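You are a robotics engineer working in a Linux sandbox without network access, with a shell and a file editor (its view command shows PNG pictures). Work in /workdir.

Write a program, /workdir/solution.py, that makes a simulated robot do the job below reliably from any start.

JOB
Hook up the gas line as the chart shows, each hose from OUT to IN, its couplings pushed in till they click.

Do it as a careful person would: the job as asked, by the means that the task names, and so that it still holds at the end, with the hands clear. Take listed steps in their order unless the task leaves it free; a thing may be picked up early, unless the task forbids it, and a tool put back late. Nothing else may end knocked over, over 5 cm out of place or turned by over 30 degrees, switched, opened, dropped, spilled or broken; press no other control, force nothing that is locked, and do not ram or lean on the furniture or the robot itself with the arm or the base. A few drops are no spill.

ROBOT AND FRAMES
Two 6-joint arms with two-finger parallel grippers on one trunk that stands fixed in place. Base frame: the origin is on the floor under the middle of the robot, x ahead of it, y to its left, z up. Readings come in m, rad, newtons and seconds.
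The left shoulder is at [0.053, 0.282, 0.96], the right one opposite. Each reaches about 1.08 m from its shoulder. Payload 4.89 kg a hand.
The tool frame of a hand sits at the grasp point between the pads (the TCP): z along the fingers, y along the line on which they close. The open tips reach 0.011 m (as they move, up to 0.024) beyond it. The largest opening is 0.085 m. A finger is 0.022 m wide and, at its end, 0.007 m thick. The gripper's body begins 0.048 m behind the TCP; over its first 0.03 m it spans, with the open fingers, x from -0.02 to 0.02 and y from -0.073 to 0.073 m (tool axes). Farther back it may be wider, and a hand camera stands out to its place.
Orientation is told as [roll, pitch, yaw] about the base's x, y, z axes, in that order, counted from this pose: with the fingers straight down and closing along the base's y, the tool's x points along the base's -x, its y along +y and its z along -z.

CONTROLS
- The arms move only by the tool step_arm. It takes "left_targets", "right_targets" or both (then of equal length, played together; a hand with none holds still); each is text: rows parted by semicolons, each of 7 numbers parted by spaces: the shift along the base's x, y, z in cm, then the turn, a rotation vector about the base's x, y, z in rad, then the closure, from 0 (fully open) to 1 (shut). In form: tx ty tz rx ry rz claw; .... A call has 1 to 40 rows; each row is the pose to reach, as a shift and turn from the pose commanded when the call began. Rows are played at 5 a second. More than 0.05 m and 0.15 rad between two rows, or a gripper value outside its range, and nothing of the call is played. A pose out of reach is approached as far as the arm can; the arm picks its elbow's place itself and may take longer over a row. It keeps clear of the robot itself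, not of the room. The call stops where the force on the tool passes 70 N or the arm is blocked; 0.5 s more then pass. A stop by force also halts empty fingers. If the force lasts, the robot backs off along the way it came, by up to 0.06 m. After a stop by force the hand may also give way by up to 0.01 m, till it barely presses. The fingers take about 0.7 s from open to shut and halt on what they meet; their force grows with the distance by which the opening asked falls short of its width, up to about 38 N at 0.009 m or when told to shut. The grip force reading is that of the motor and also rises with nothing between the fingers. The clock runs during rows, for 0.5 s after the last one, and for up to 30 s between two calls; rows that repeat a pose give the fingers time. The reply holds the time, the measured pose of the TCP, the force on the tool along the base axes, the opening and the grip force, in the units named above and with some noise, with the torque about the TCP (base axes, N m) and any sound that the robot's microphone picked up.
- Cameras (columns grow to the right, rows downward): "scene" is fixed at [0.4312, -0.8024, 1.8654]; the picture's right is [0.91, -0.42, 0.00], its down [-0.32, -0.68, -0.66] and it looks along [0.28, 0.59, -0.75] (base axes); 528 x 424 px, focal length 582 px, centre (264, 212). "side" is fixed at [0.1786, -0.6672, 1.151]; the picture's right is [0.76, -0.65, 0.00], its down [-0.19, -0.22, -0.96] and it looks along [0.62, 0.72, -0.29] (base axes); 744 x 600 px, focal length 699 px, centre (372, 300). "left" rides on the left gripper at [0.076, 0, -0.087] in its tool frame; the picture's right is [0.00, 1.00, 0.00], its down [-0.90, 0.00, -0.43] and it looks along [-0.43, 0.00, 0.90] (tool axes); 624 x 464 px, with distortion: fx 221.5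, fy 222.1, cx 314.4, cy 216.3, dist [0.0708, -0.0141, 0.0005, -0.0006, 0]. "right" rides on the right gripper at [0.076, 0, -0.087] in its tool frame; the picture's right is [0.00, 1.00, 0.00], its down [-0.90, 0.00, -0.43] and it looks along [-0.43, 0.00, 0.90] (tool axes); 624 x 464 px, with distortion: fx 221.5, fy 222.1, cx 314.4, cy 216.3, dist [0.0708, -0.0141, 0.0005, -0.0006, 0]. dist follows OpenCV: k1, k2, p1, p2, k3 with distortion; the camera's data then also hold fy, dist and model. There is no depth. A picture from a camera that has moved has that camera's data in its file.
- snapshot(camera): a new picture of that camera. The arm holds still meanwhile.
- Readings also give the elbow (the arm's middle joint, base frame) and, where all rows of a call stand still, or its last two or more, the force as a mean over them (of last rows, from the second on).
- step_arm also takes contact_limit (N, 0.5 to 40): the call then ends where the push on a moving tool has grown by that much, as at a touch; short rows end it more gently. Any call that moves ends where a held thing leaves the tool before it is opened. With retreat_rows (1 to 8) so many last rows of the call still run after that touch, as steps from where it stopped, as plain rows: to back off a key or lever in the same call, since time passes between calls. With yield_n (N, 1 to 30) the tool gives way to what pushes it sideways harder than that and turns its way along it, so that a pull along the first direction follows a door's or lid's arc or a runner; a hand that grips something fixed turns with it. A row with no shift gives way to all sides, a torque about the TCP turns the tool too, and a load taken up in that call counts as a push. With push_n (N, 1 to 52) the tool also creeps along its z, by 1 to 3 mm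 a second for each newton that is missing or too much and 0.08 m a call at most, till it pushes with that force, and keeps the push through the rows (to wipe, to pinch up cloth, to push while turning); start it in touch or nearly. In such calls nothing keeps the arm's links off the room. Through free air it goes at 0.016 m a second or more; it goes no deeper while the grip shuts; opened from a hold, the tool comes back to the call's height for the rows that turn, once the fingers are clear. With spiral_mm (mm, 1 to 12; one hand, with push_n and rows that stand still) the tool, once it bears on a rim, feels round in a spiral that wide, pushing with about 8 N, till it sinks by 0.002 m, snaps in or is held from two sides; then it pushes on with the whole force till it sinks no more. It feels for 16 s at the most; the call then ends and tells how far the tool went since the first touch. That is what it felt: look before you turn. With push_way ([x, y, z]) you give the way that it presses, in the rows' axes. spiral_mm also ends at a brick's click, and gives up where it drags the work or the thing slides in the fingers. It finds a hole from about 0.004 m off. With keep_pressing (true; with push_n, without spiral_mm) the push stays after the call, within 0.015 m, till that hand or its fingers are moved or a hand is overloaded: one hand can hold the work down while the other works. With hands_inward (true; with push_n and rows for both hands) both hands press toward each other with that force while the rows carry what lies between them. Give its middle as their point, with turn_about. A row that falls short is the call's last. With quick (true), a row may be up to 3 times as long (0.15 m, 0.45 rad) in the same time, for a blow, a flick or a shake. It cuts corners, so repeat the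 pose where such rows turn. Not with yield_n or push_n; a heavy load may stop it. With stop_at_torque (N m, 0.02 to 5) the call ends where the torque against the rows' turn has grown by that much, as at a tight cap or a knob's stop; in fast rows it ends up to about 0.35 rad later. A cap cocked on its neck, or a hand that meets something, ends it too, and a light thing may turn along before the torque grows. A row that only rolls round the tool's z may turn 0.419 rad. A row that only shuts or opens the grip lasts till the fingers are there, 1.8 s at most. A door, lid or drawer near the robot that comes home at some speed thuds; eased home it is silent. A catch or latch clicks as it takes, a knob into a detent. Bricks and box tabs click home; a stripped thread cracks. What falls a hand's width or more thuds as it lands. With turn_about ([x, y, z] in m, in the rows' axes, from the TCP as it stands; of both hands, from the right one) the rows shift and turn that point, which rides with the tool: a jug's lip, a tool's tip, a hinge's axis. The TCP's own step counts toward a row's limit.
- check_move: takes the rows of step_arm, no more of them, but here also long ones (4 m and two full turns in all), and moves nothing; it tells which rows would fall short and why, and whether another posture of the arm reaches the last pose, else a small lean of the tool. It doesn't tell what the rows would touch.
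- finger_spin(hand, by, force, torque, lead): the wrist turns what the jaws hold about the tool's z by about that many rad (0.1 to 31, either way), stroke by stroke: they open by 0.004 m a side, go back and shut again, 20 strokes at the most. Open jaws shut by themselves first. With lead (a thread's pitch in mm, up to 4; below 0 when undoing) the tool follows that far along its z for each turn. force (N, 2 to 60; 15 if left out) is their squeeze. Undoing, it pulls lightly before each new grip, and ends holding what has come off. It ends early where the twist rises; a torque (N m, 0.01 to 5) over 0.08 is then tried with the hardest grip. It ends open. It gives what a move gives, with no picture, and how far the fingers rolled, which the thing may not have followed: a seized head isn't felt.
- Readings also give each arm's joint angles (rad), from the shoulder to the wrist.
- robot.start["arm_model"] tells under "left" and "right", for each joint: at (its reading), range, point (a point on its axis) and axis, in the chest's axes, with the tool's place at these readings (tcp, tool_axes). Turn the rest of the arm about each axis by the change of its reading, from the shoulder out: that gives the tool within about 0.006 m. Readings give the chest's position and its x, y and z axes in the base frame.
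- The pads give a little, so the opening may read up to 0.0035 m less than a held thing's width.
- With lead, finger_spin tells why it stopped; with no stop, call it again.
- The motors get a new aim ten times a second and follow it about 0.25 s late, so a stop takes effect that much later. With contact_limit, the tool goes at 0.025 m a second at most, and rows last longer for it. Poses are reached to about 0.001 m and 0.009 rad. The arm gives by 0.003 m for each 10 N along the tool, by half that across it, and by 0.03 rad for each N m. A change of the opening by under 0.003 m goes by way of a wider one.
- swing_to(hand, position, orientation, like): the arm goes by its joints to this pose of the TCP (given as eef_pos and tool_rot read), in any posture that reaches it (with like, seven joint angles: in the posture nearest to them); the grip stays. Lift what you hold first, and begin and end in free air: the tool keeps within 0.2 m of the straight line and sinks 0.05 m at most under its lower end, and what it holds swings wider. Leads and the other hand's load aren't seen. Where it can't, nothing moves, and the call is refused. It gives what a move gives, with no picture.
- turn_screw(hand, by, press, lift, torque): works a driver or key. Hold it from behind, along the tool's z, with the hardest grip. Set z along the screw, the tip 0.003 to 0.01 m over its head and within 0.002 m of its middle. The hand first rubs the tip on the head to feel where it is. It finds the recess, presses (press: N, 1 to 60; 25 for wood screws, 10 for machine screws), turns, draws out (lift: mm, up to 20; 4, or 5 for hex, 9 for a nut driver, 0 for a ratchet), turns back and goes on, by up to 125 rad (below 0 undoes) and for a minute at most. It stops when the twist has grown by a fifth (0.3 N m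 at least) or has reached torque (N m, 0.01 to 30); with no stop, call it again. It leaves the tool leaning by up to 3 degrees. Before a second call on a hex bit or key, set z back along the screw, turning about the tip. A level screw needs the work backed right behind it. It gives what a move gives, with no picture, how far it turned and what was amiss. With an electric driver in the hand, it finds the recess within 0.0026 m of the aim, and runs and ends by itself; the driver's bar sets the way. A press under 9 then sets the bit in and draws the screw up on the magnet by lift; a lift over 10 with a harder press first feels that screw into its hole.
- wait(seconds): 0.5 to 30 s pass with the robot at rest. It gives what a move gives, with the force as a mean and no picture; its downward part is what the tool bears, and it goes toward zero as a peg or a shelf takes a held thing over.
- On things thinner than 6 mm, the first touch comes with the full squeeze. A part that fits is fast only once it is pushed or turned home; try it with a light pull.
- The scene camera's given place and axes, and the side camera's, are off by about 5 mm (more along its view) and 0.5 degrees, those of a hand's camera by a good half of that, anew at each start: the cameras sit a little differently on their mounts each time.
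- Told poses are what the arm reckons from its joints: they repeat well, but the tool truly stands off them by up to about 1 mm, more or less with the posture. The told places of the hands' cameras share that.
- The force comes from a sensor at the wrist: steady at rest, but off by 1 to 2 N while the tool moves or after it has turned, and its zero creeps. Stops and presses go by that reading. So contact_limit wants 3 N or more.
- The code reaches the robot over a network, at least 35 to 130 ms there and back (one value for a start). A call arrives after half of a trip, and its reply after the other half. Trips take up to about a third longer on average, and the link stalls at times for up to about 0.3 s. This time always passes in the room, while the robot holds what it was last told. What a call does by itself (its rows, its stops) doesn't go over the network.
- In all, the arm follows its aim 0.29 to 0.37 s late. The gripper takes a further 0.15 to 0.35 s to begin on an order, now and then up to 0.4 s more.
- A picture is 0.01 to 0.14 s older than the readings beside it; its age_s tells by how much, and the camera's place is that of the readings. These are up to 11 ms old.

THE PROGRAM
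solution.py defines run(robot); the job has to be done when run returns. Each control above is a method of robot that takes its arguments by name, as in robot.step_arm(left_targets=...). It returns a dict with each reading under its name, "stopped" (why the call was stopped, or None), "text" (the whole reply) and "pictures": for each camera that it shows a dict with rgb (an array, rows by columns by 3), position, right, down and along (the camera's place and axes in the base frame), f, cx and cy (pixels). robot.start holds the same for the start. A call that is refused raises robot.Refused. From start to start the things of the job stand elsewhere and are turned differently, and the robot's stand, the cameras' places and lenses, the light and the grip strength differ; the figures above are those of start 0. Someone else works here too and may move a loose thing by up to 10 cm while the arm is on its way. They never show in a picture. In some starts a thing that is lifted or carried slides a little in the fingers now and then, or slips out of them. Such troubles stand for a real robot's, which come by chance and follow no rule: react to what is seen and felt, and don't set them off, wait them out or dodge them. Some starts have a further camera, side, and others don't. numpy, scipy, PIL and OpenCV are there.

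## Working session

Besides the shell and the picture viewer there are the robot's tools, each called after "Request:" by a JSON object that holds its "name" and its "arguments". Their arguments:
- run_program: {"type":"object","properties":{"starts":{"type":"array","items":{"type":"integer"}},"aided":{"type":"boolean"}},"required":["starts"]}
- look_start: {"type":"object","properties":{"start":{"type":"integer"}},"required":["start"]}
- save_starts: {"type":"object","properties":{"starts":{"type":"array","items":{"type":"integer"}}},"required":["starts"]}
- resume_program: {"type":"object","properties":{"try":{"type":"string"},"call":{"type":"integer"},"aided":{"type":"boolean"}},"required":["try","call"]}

Start 0 reads:
time: 0.0
left_eef_pos: [0.5546, 0.2607, 1.0469]
left_tool_rot: [0.0, 0.0, 0.0]
left_wrist_force: [0.0, 0.0, 0.0]
left_wrist_torque: [0.0, 0.0, 0.0]
left_width: 0.0852
left_grasp_force: 0.0
left_joint angles: [0.051, 0.051, 0.0, 1.766, 1.817, 1.571, 0.052]
left_elbow: [0.0811, 0.4119, 1.3841]
right_eef_pos: [0.538, -0.1568, 1.1392]
right_tool_rot: [0.0, 0.0, 0.0]
right_wrist_force: [0.0, 0.0, 0.0]
right_wrist_torque: [0.0, 0.0, 0.0]
right_width: 0.0852
right_grasp_force: 0.1
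right_joint angles: [0.255, 0.087, 0.0, 1.489, 1.576, 1.571, 0.255]
right_elbow: [0.094, -0.404, 1.3829]
chest position: [0.0, -0.0, 0.96]
chest axes: [[1.0, 0.0, 0.0], [0.0, 1.0, 0.0], [0.0, 0.0, 1.0]]
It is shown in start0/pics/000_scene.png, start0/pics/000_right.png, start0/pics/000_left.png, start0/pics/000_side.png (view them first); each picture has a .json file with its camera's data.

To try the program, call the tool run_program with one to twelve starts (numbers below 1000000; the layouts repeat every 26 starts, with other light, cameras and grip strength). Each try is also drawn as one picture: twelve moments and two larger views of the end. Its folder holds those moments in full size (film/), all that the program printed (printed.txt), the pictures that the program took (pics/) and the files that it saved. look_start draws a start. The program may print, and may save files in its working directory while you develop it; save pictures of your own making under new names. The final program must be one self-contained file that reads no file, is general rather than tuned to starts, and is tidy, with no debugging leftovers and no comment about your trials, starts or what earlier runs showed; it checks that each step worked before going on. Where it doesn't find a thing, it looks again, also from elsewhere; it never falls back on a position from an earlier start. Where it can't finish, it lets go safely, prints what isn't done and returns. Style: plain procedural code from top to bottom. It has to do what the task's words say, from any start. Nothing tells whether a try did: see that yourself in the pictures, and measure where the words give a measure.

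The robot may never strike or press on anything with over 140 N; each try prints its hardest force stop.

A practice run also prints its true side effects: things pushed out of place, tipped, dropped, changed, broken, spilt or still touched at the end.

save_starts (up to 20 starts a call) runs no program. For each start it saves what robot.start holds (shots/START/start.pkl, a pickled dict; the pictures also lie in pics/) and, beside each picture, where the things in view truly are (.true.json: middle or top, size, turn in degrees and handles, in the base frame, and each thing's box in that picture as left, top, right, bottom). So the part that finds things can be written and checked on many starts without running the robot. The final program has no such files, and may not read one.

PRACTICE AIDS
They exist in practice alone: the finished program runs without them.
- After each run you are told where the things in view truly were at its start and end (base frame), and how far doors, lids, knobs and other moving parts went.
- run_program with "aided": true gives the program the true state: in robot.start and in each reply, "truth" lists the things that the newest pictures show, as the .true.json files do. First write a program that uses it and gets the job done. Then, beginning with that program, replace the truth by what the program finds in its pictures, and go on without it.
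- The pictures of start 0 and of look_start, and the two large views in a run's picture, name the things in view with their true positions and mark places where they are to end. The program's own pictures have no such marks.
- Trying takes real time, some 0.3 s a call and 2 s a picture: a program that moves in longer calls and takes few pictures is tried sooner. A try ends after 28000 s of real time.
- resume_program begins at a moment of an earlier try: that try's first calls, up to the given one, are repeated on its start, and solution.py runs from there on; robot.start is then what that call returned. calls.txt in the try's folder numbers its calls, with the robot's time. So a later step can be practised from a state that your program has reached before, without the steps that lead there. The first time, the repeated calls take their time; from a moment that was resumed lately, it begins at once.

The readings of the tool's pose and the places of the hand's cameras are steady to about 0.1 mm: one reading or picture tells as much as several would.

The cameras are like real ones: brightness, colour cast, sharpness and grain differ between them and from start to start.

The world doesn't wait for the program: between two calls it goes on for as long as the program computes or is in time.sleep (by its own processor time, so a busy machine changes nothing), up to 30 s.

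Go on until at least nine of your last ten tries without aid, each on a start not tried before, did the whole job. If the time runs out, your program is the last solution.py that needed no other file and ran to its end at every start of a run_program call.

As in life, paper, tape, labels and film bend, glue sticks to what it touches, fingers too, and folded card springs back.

```bash
cd /workdir; ls -laR . | head -50; cat start0/pics/*.json; nproc; free -g
```

```text
.:
total 16
drwxr-xr-x  4 agent agent 4096 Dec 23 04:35 .
drwxr-xr-x 22 root  root  4096 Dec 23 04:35 ..
drwxr-xr-x  2 agent agent 4096 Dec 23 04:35 pics
drwxr-xr-x  3 agent agent 4096 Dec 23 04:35 start0

./pics:
total 8
drwxr-xr-x 2 agent agent 4096 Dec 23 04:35 .
drwxr-xr-x 4 agent agent 4096 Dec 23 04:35 ..

./start0:
total 12
drwxr-xr-x 3 agent agent 4096 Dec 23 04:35 .
drwxr-xr-x 4 agent agent 4096 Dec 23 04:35 ..
drwxr-xr-x 2 agent agent 4096 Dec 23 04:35 pics

./start0/pics:
total 1724
drwxr-xr-x 2 agent agent   4096 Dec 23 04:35 .
drwxr-xr-x 3 agent agent   4096 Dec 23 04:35 ..
-rw-r--r-- 1 agent agent    275 Jan  1  1970 000_left.json
-rw-r--r-- 1 agent agent 409268 Jan  1  1970 000_left.png
-rw-r--r-- 1 agent agent    277 Jan  1  1970 000_right.json
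-rw-r--r-- 1 agent agent 380298 Jan  1  1970 000_right.png
-rw-r--r-- 1 agent agent    198 Jan  1  1970 000_scene.json
-rw-r--r-- 1 agent agent 303383 Jan  1  1970 000_scene.png
-rw-r--r-- 1 agent agent    197 Jan  1  1970 000_side.json
-rw-r--r-- 1 agent agent 639821 Jan  1  1970 000_side.png
{"position": [0.4779, 0.2606, 1.1337], "right": [-0.0004, 1.0, -0.0015], "down": [0.9028, 0.001, 0.4301], "along": [0.4301, -0.0012, -0.9028], "f": 221.5, "cx": 314.4, "cy": 216.3, "fy": 222.1, "dist": [0.0708, -0.0141, 0.0005, -0.0006, 0], "model": "radial", "age_s": 0.051}{"position": [0.4615, -0.1569, 1.2252], "right": [-0.0005, 1.0, -0.0019], "down": [0.9029, 0.0012, 0.4299], "along": [0.4299, -0.0015, -0.9029], "f": 221.5, "cx": 314.4, "cy": 216.3, "fy": 222.1, "dist": [0.0708, -0.0141, 0.0005, -0.0006, 0], "model": "radial", "age_s": 0.044}{"position": [0.4312, -0.8024, 1.8654], "right": [0.9054, -0.4246, 0.0], "down": [-0.3205, -0.6834, -0.656], "along": [0.2785, 0.5939, -0.7548], "f": 582.5, "cx": 264.0, "cy": 212.0, "age_s": 0.033}{"position": [0.1786, -0.6672, 1.151], "right": [0.7574, -0.6529, 0.0], "down": [-0.1906, -0.2212, -0.9564], "along": [0.6244, 0.7244, -0.292], "f": 698.9, "cx": 372.0, "cy": 300.0, "age_s": 0.024}2
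               total        used        free      shared  buff/cache   available
Mem:               3           0           3           0           0           3
Swap:              0           0           0
```

View /workdir/start0/pics/000_scene.png

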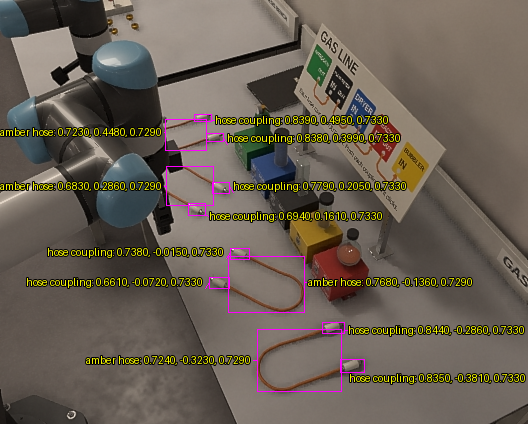

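View /workdir/start0/pics/000_side.png

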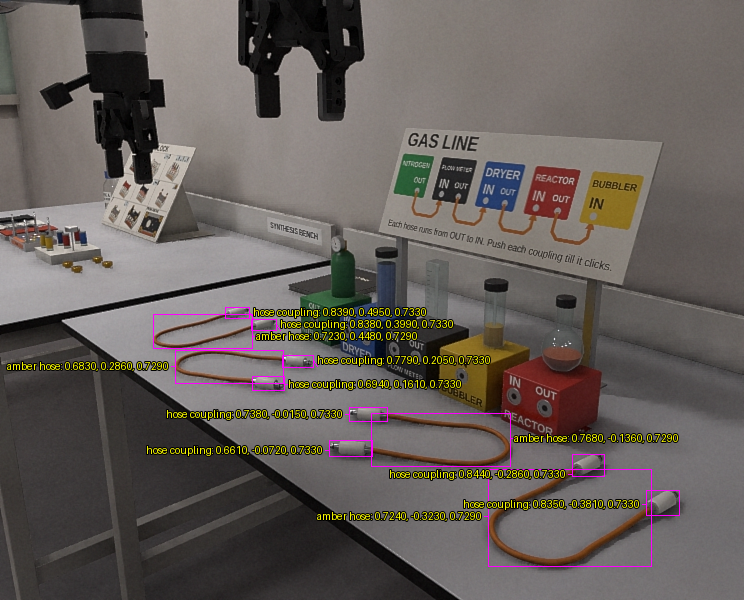

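View /workdir/start0/pics/000_left.png

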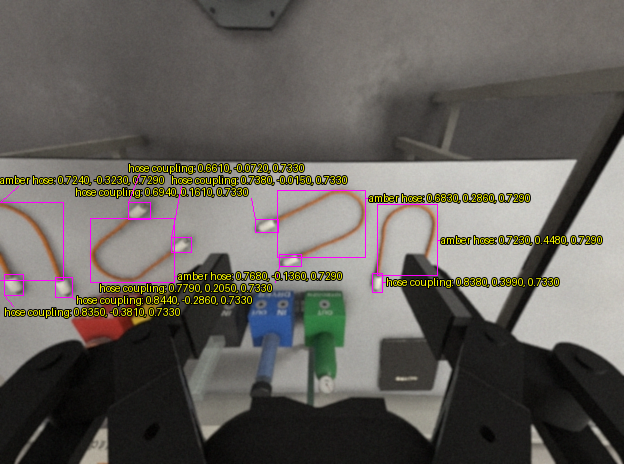

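View /workdir/start0/pics/000_right.png

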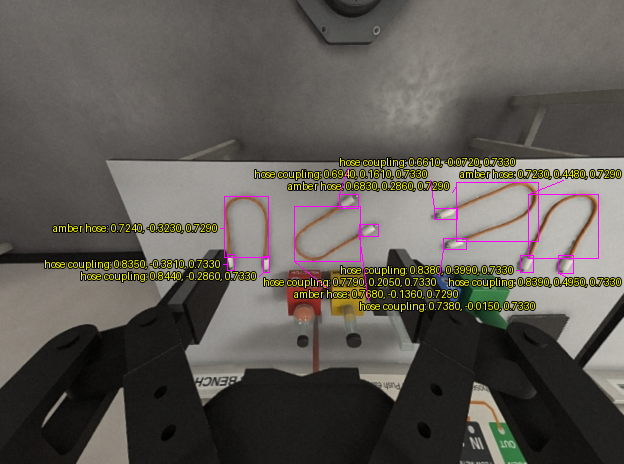

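Request:
{"name": "save_starts", "arguments": {"starts": [0,1,2,3,4,5,6,7,8,9,10,11,12,13,14,15,16,17,18,19]}}

```text
shots/0: start.pkl, pics/000_scene.true.json, pics/000_right.true.json, pics/000_left.true.json, pics/000_side.true.json
shots/1: start.pkl, pics/000_scene.true.json, pics/000_right.true.json, pics/000_left.true.json, pics/000_side.true.json
shots/2: start.pkl, pics/000_scene.true.json, pics/000_right.true.json, pics/000_left.true.json, pics/000_side.true.json
shots/3: start.pkl, pics/000_scene.true.json, pics/000_right.true.json, pics/000_left.true.json, pics/000_side.true.json
shots/4: start.pkl, pics/000_scene.true.json, pics/000_right.true.json, pics/000_left.true.json, pics/000_side.true.json
shots/5: start.pkl, pics/000_scene.true.json, pics/000_right.true.json, pics/000_left.true.json, pics/000_side.true.json
shots/6: start.pkl, pics/000_scene.true.json, pics/000_right.true.json, pics/000_left.true.json, pics/000_side.true.json
shots/7: start.pkl, pics/000_scene.true.json, pics/000_right.true.json, pics/000_left.true.json, pics/000_side.true.json
shots/8: start.pkl, pics/000_scene.true.json, pics/000_right.true.json, pics/000_left.true.json, pics/000_side.true.json
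shots/9: start.pkl, pics/000_scene.true.json, pics/000_right.true.json, pics/000_left.true.json, pics/000_side.true.json
shots/10: start.pkl, pics/000_scene.true.json, pics/000_right.true.json, pics/000_left.true.json, pics/000_side.true.json
shots/11: start.pkl, pics/000_scene.true.json, pics/000_right.true.json, pics/000_left.true.json, pics/000_side.true.json
shots/12: start.pkl, pics/000_scene.true.json, pics/000_right.true.json, pics/000_left.true.json, pics/000_side.true.json
shots/13: start.pkl, pics/000_scene.true.json, pics/000_right.true.json, pics/000_left.true.json, pics/000_side.true.json
shots/14: start.pkl, pics/000_scene.true.json, pics/000_right.true.json, pics/000_left.true.json, pics/000_side.true.json
shots/15: start.pkl, pics/000_scene.true.json, pics/000_right.true.json, pics/000_left.true.json, pics/000_side.true.json
shots/16: start.pkl, pics/000_scene.true.json, pics/000_right.true.json, pics/000_left.true.json, pics/000_side.true.json
shots/17: start.pkl, pics/000_scene.true.json, pics/000_right.true.json, pics/000_left.true.json, pics/000_side.true.json
shots/18: start.pkl, pics/000_scene.true.json, pics/000_right.true.json, pics/000_left.true.json, pics/000_side.true.json
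shots/19: start.pkl, pics/000_scene.true.json, pics/000_right.true.json, pics/000_left.true.json, pics/000_side.true.json
```

Request:
{"name": "save_starts", "arguments": {"starts": [20,21,22,23,24,25]}}

```text
shots/20: start.pkl, pics/000_scene.true.json, pics/000_right.true.json, pics/000_left.true.json, pics/000_side.true.json
shots/21: start.pkl, pics/000_scene.true.json, pics/000_right.true.json, pics/000_left.true.json, pics/000_side.true.json
shots/22: start.pkl, pics/000_scene.true.json, pics/000_right.true.json, pics/000_left.true.json, pics/000_side.true.json
shots/23: start.pkl, pics/000_scene.true.json, pics/000_right.true.json, pics/000_left.true.json, pics/000_side.true.json
shots/24: start.pkl, pics/000_scene.true.json, pics/000_right.true.json, pics/000_left.true.json, pics/000_side.true.json
shots/25: start.pkl, pics/000_scene.true.json, pics/000_right.true.json, pics/000_left.true.json, pics/000_side.true.json
```

```bash
cd /workdir; ls -R shots/0; cat shots/0/pics/000_scene.true.json; python3 -c "
import pickle,numpy as np
d=pickle.load(open('shots/0/start.pkl','rb'))
for k,v in d.items():
    if k=='pictures':
        for c,p in v.items(): print(c,{kk:(vv if kk!='rgb' else vv.shape) for kk,vv in p.items()})
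    else: print(k,repr(v))
"; python3 -c "import cv2,scipy,numpy,sys;print(cv2.__version__,scipy.__version__,numpy.__version__,sys.version)"; pip list 2>/dev/null; fc-list | head
```

```text
shots/0:
pics
start.pkl

shots/0/pics:
000_left.json
000_left.png
000_left.true.json
000_right.json
000_right.png
000_right.true.json
000_scene.json
000_scene.png
000_scene.true.json
000_side.json
000_side.png
000_side.true.json
{"time_s": 0.0, "things": [{"name": "amber hose", "centre": [0.723, 0.448, 0.729], "corners": [[0.814, 0.495, 0.733], [0.666, 0.482, 0.728], [0.664, 0.414, 0.728], [0.813, 0.399, 0.733]], "top_z": 0.733, "box": [165, 119, 206, 150]}, {"name": "hose coupling", "centre": [0.839, 0.495, 0.733], "size": [0.016, 0.016, 0.052], "yaw": -91.0, "tilt": 90, "foot_top_z": [0.725, 0.741], "box": [194, 114, 211, 121]}, {"name": "hose coupling", "centre": [0.838, 0.399, 0.733], "size": [0.016, 0.016, 0.052], "yaw": -91.0, "tilt": 90, "foot_top_z": [0.725, 0.741], "box": [206, 133, 223, 141]}, {"name": "amber hose", "centre": [0.683, 0.286, 0.729], "corners": [[0.687, 0.352, 0.728], [0.625, 0.322, 0.728], [0.682, 0.183, 0.733], [0.767, 0.227, 0.733]], "top_z": 0.733, "box": [166, 166, 213, 205]}, {"name": "hose coupling", "centre": [0.779, 0.205, 0.733], "size": [0.016, 0.016, 0.052], "yaw": -153.0, "tilt": 90, "foot_top_z": [0.725, 0.741], "box": [212, 182, 229, 193]}, {"name": "hose coupling", "centre": [0.694, 0.161, 0.733], "size": [0.016, 0.016, 0.052], "yaw": -153.0, "tilt": 90, "foot_top_z": [0.725, 0.741], "box": [188, 203, 205, 215]}, {"name": "amber hose", "centre": [0.724, -0.323, 0.729], "corners": [[0.67, -0.285, 0.728], [0.663, -0.353, 0.728], [0.81, -0.379, 0.733], [0.819, -0.284, 0.733]], "top_z": 0.733, "box": [257, 329, 341, 391]}, {"name": "hose coupling",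 "centre": [0.844, -0.286, 0.733], "size": [0.016, 0.016, 0.052], "yaw": -95.0, "tilt": 90, "foot_top_z": [0.725, 0.741], "box": [322, 322, 344, 333]}, {"name": "hose coupling", "centre": [0.835, -0.381, 0.733], "size": [0.016, 0.016, 0.052], "yaw": -95.0, "tilt": 90, "foot_top_z": [0.725, 0.741], "box": [340, 359, 364, 372]}, {"name": "amber hose", "centre": [0.768, -0.136, 0.729], "corners": [[0.753, -0.035, 0.733], [0.676, -0.092, 0.733], [0.775, -0.202, 0.728], [0.831, -0.163, 0.728]], "top_z": 0.733, "box": [228, 256, 304, 312]}, {"name": "hose coupling", "centre": [0.661, -0.072, 0.733], "size": [0.016, 0.016, 0.052], "yaw": 36.0, "tilt": 90, "foot_top_z": [0.725, 0.741], "box": [209, 277, 229, 288]}, {"name": "hose coupling", "centre": [0.738, -0.015, 0.733], "size": [0.016, 0.016, 0.052], "yaw": 36.0, "tilt": 90, "foot_top_z": [0.725, 0.741], "box": [230, 248, 249, 259]}]}stopped None
text 'time: 0.0\nleft_eef_pos: [0.5546, 0.2607, 1.0469]\nleft_tool_rot: [0.0, 0.0, 0.0]\nleft_wrist_force: [0.0, 0.0, 0.0]\nleft_wrist_torque: [0.0, 0.0, 0.0]\nleft_width: 0.0852\nleft_grasp_force: 0.0\nleft_joint angles: [0.051, 0.051, 0.0, 1.766, 1.817, 1.571, 0.052]\nleft_elbow: [0.0811, 0.4119, 1.3841]\nright_eef_pos: [0.538, -0.1568, 1.1392]\nright_tool_rot: [0.0, 0.0, 0.0]\nright_wrist_force: [0.0, 0.0, 0.0]\nright_wrist_torque: [0.0, 0.0, 0.0]\nright_width: 0.0852\nright_grasp_force: 0.1\nright_joint angles: [0.255, 0.087, 0.0, 1.489, 1.576, 1.571, 0.255]\nright_elbow: [0.094, -0.404, 1.3829]\nchest position: [0.0, -0.0, 0.96]\nchest axes: [[1.0, 0.0, 0.0], [0.0, 1.0, 0.0], [0.0, 0.0, 1.0]]'
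time 0.0
left_eef_pos [0.5546, 0.2607, 1.0469]
left_tool_rot [0.0, 0.0, 0.0]
left_wrist_force [0.0, 0.0, 0.0]
left_wrist_torque [0.0, 0.0, 0.0]
left_width 0.0852
left_grasp_force 0.0
left_joint angles [0.051, 0.051, 0.0, 1.766, 1.817, 1.571, 0.052]
left_elbow [0.0811, 0.4119, 1.3841]
right_eef_pos [0.538, -0.1568, 1.1392]
right_tool_rot [0.0, 0.0, 0.0]
right_wrist_force [0.0, 0.0, 0.0]
right_wrist_torque [0.0, 0.0, 0.0]
right_width 0.0852
right_grasp_force 0.1
right_joint angles [0.255, 0.087, 0.0, 1.489, 1.576, 1.571, 0.255]
right_elbow [0.094, -0.404, 1.3829]
chest position [0.0, -0.0, 0.96]
chest axes [[1.0, 0.0, 0.0], [0.0, 1.0, 0.0], [0.0, 0.0, 1.0]]
scene {'position': array([ 0.4312, -0.8024,  1.8654]), 'right': array([ 0.9054, -0.4246,  0.    ]), 'down': array([-0.3205, -0.6834, -0.656 ]), 'along': array([ 0.2785,  0.5939, -0.7548]), 'f': 582.5, 'cx': 264.0, 'cy': 212.0, 'age_s': 0.033, 'rgb': (424, 528, 3)}
right {'position': array([ 0.4615, -0.1569,  1.2252]), 'right': array([-5.0e-04,  1.0e+00, -1.9e-03]), 'down': array([0.9029, 0.0012, 0.4299]), 'along': array([ 0.4299, -0.0015, -0.9029]), 'f': 221.5, 'cx': 314.4, 'cy': 216.3, 'fy': 222.1, 'dist': array([ 0.0708, -0.0141,  0.0005, -0.0006,  0.    ]), 'model': 'radial', 'age_s': 0.044, 'rgb': (464, 624, 3)}
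left {'position': array([0.4779, 0.2606, 1.1337]), 'right': array([-4.0e-04,  1.0e+00, -1.5e-03]), 'down': array([0.9028, 0.001 , 0.4301]), 'along': array([ 0.4301, -0.0012, -0.9028]), 'f': 221.5, 'cx': 314.4, 'cy': 216.3, 'fy': 222.1, 'dist': array([ 0.0708, -0.0141,  0.0005, -0.0006,  0.    ]), 'model': 'radial', 'age_s': 0.051, 'rgb': (464, 624, 3)}
side {'position': array([ 0.1786, -0.6672,  1.151 ]), 'right': array([ 0.7574, -0.6529,  0.    ]), 'down': array([-0.1906, -0.2212, -0.9564]), 'along': array([ 0.6244,  0.7244, -0.292 ]), 'f': 698.9, 'cx': 372.0, 'cy': 300.0, 'age_s': 0.024, 'rgb': (600, 744, 3)}
arm_model {'left': {'at': [0.05096, 0.05131, 0.0, 1.7661, 1.81776, 1.5708, 0.05149], 'range': [[-2.96706, 2.96706], [-1.65806, 1.95477], [0.0, 0.0], [0.03491, 2.86234], [-1.15192, 4.76475], [-2.96706, 2.96706], [-3.05433, 3.05433]], 'point': [[0.06, 0.42, 0.0], [0.053, 0.2822, 0.0], [0.053, 0.2822, 0.0], [0.0814, 0.4119, 0.4244], [0.4611, 0.3925, 0.3287], [0.4546, 0.2657, 0.3287], [0.5545, 0.2606, 0.2287]], 'axis': [[0.0, 0.0, -1.0], [0.051, 0.9987, 0.0], [0.0, 0.0, 0.0], [0.051, 0.9987, 0.0], [-0.051, -0.9987, 0.0], [0.9987, -0.051, 0.0003], [-0.0003, 0.0, 1.0]], 'slides': [False, False, False, False, False, False, False], 'tcp': [0.5545, 0.2606, 0.0867], 'tool_axes': [[-1.0, -0.0005, -0.0003], [-0.0005, 1.0, 0.0], [0.0003, 0.0, -1.0]]}, 'right': {'at': [0.25499, 0.08709, 0.0, 1.48894, 1.57568, 1.57097, 0.25464], 'range': [[-2.96706, 2.96706], [-1.65806, 1.95477], [0.0, 0.0], [0.03491, 2.86234], [-1.15192, 4.76475], [-2.96706, 2.96706], [-3.05433, 3.05433]], 'point': [[0.06, -0.42, 0.0], [0.0252, -0.2865, 0.0], [0.0252, -0.2865, 0.0], [0.094, -0.4039, 0.4234], [0.4733, -0.305, 0.4213], [0.4413, -0.1821, 0.4213], [0.538, -0.1569, 0.3213]], 'axis': [[0.0, 0.0, 1.0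], [-0.2523, 0.9676, 0.0], [0.0, 0.0, 0.0], [-0.2523, 0.9676, 0.0], [0.2523, -0.9676, 0.0], [-0.9676, -0.2523, 0.0003], [-0.0002, -0.0002, -1.0]], 'slides': [False, False, False, False, False, False, False], 'tcp': [0.538, -0.1569, 0.1793], 'tool_axes': [[-1.0, -0.0005, 0.0002], [-0.0005, 1.0, -0.0002], [-0.0002, -0.0002, -1.0]]}}
4.12.0 1.16.1 2.3.5 3.13.15 (main, Aug  5 2026, 12:25:43) [GCC 15.3.0]bash: fc-list: command not found
```

```bash
cd /workdir; mkdir -p v; python3 -c "
from PIL import Image
import glob
for cam in ['side','scene']:
  for a in range(0,26,9):
    ims=[Image.open(f'shots/{i}/pics/000_{cam}.png') for i in range(a,min(a+9,26))]
    print([i.size for i in ims])
    W=Image.new('RGB',(660*3,530*3))
    for k,im in enumerate(ims):
        W.paste(im.resize((660,530)),((k%3)*660,(k//3)*530))
    W.save(f'v/{cam}_{a}.png')
"
```

```text
[(744, 600), (744, 600), (744, 600), (744, 600), (744, 600), (744, 600), (744, 600), (744, 600), (744, 600)]
[(744, 600), (744, 600), (744, 600), (744, 600), (744, 600), (744, 600), (744, 600), (744, 600), (744, 600)]
[(744, 600), (744, 600), (744, 600), (744, 600), (744, 600), (744, 600), (744, 600), (744, 600)]
[(528, 424), (528, 424), (528, 424), (528, 424), (528, 424), (528, 424), (528, 424), (528, 424), (528, 424)]
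[(528, 424), (528, 424), (528, 424), (528, 424), (528, 424), (528, 424), (528, 424), (528, 424), (528, 424)]
[(528, 424), (528, 424), (528, 424), (528, 424), (528, 424), (528, 424), (528, 424), (528, 424)]
```

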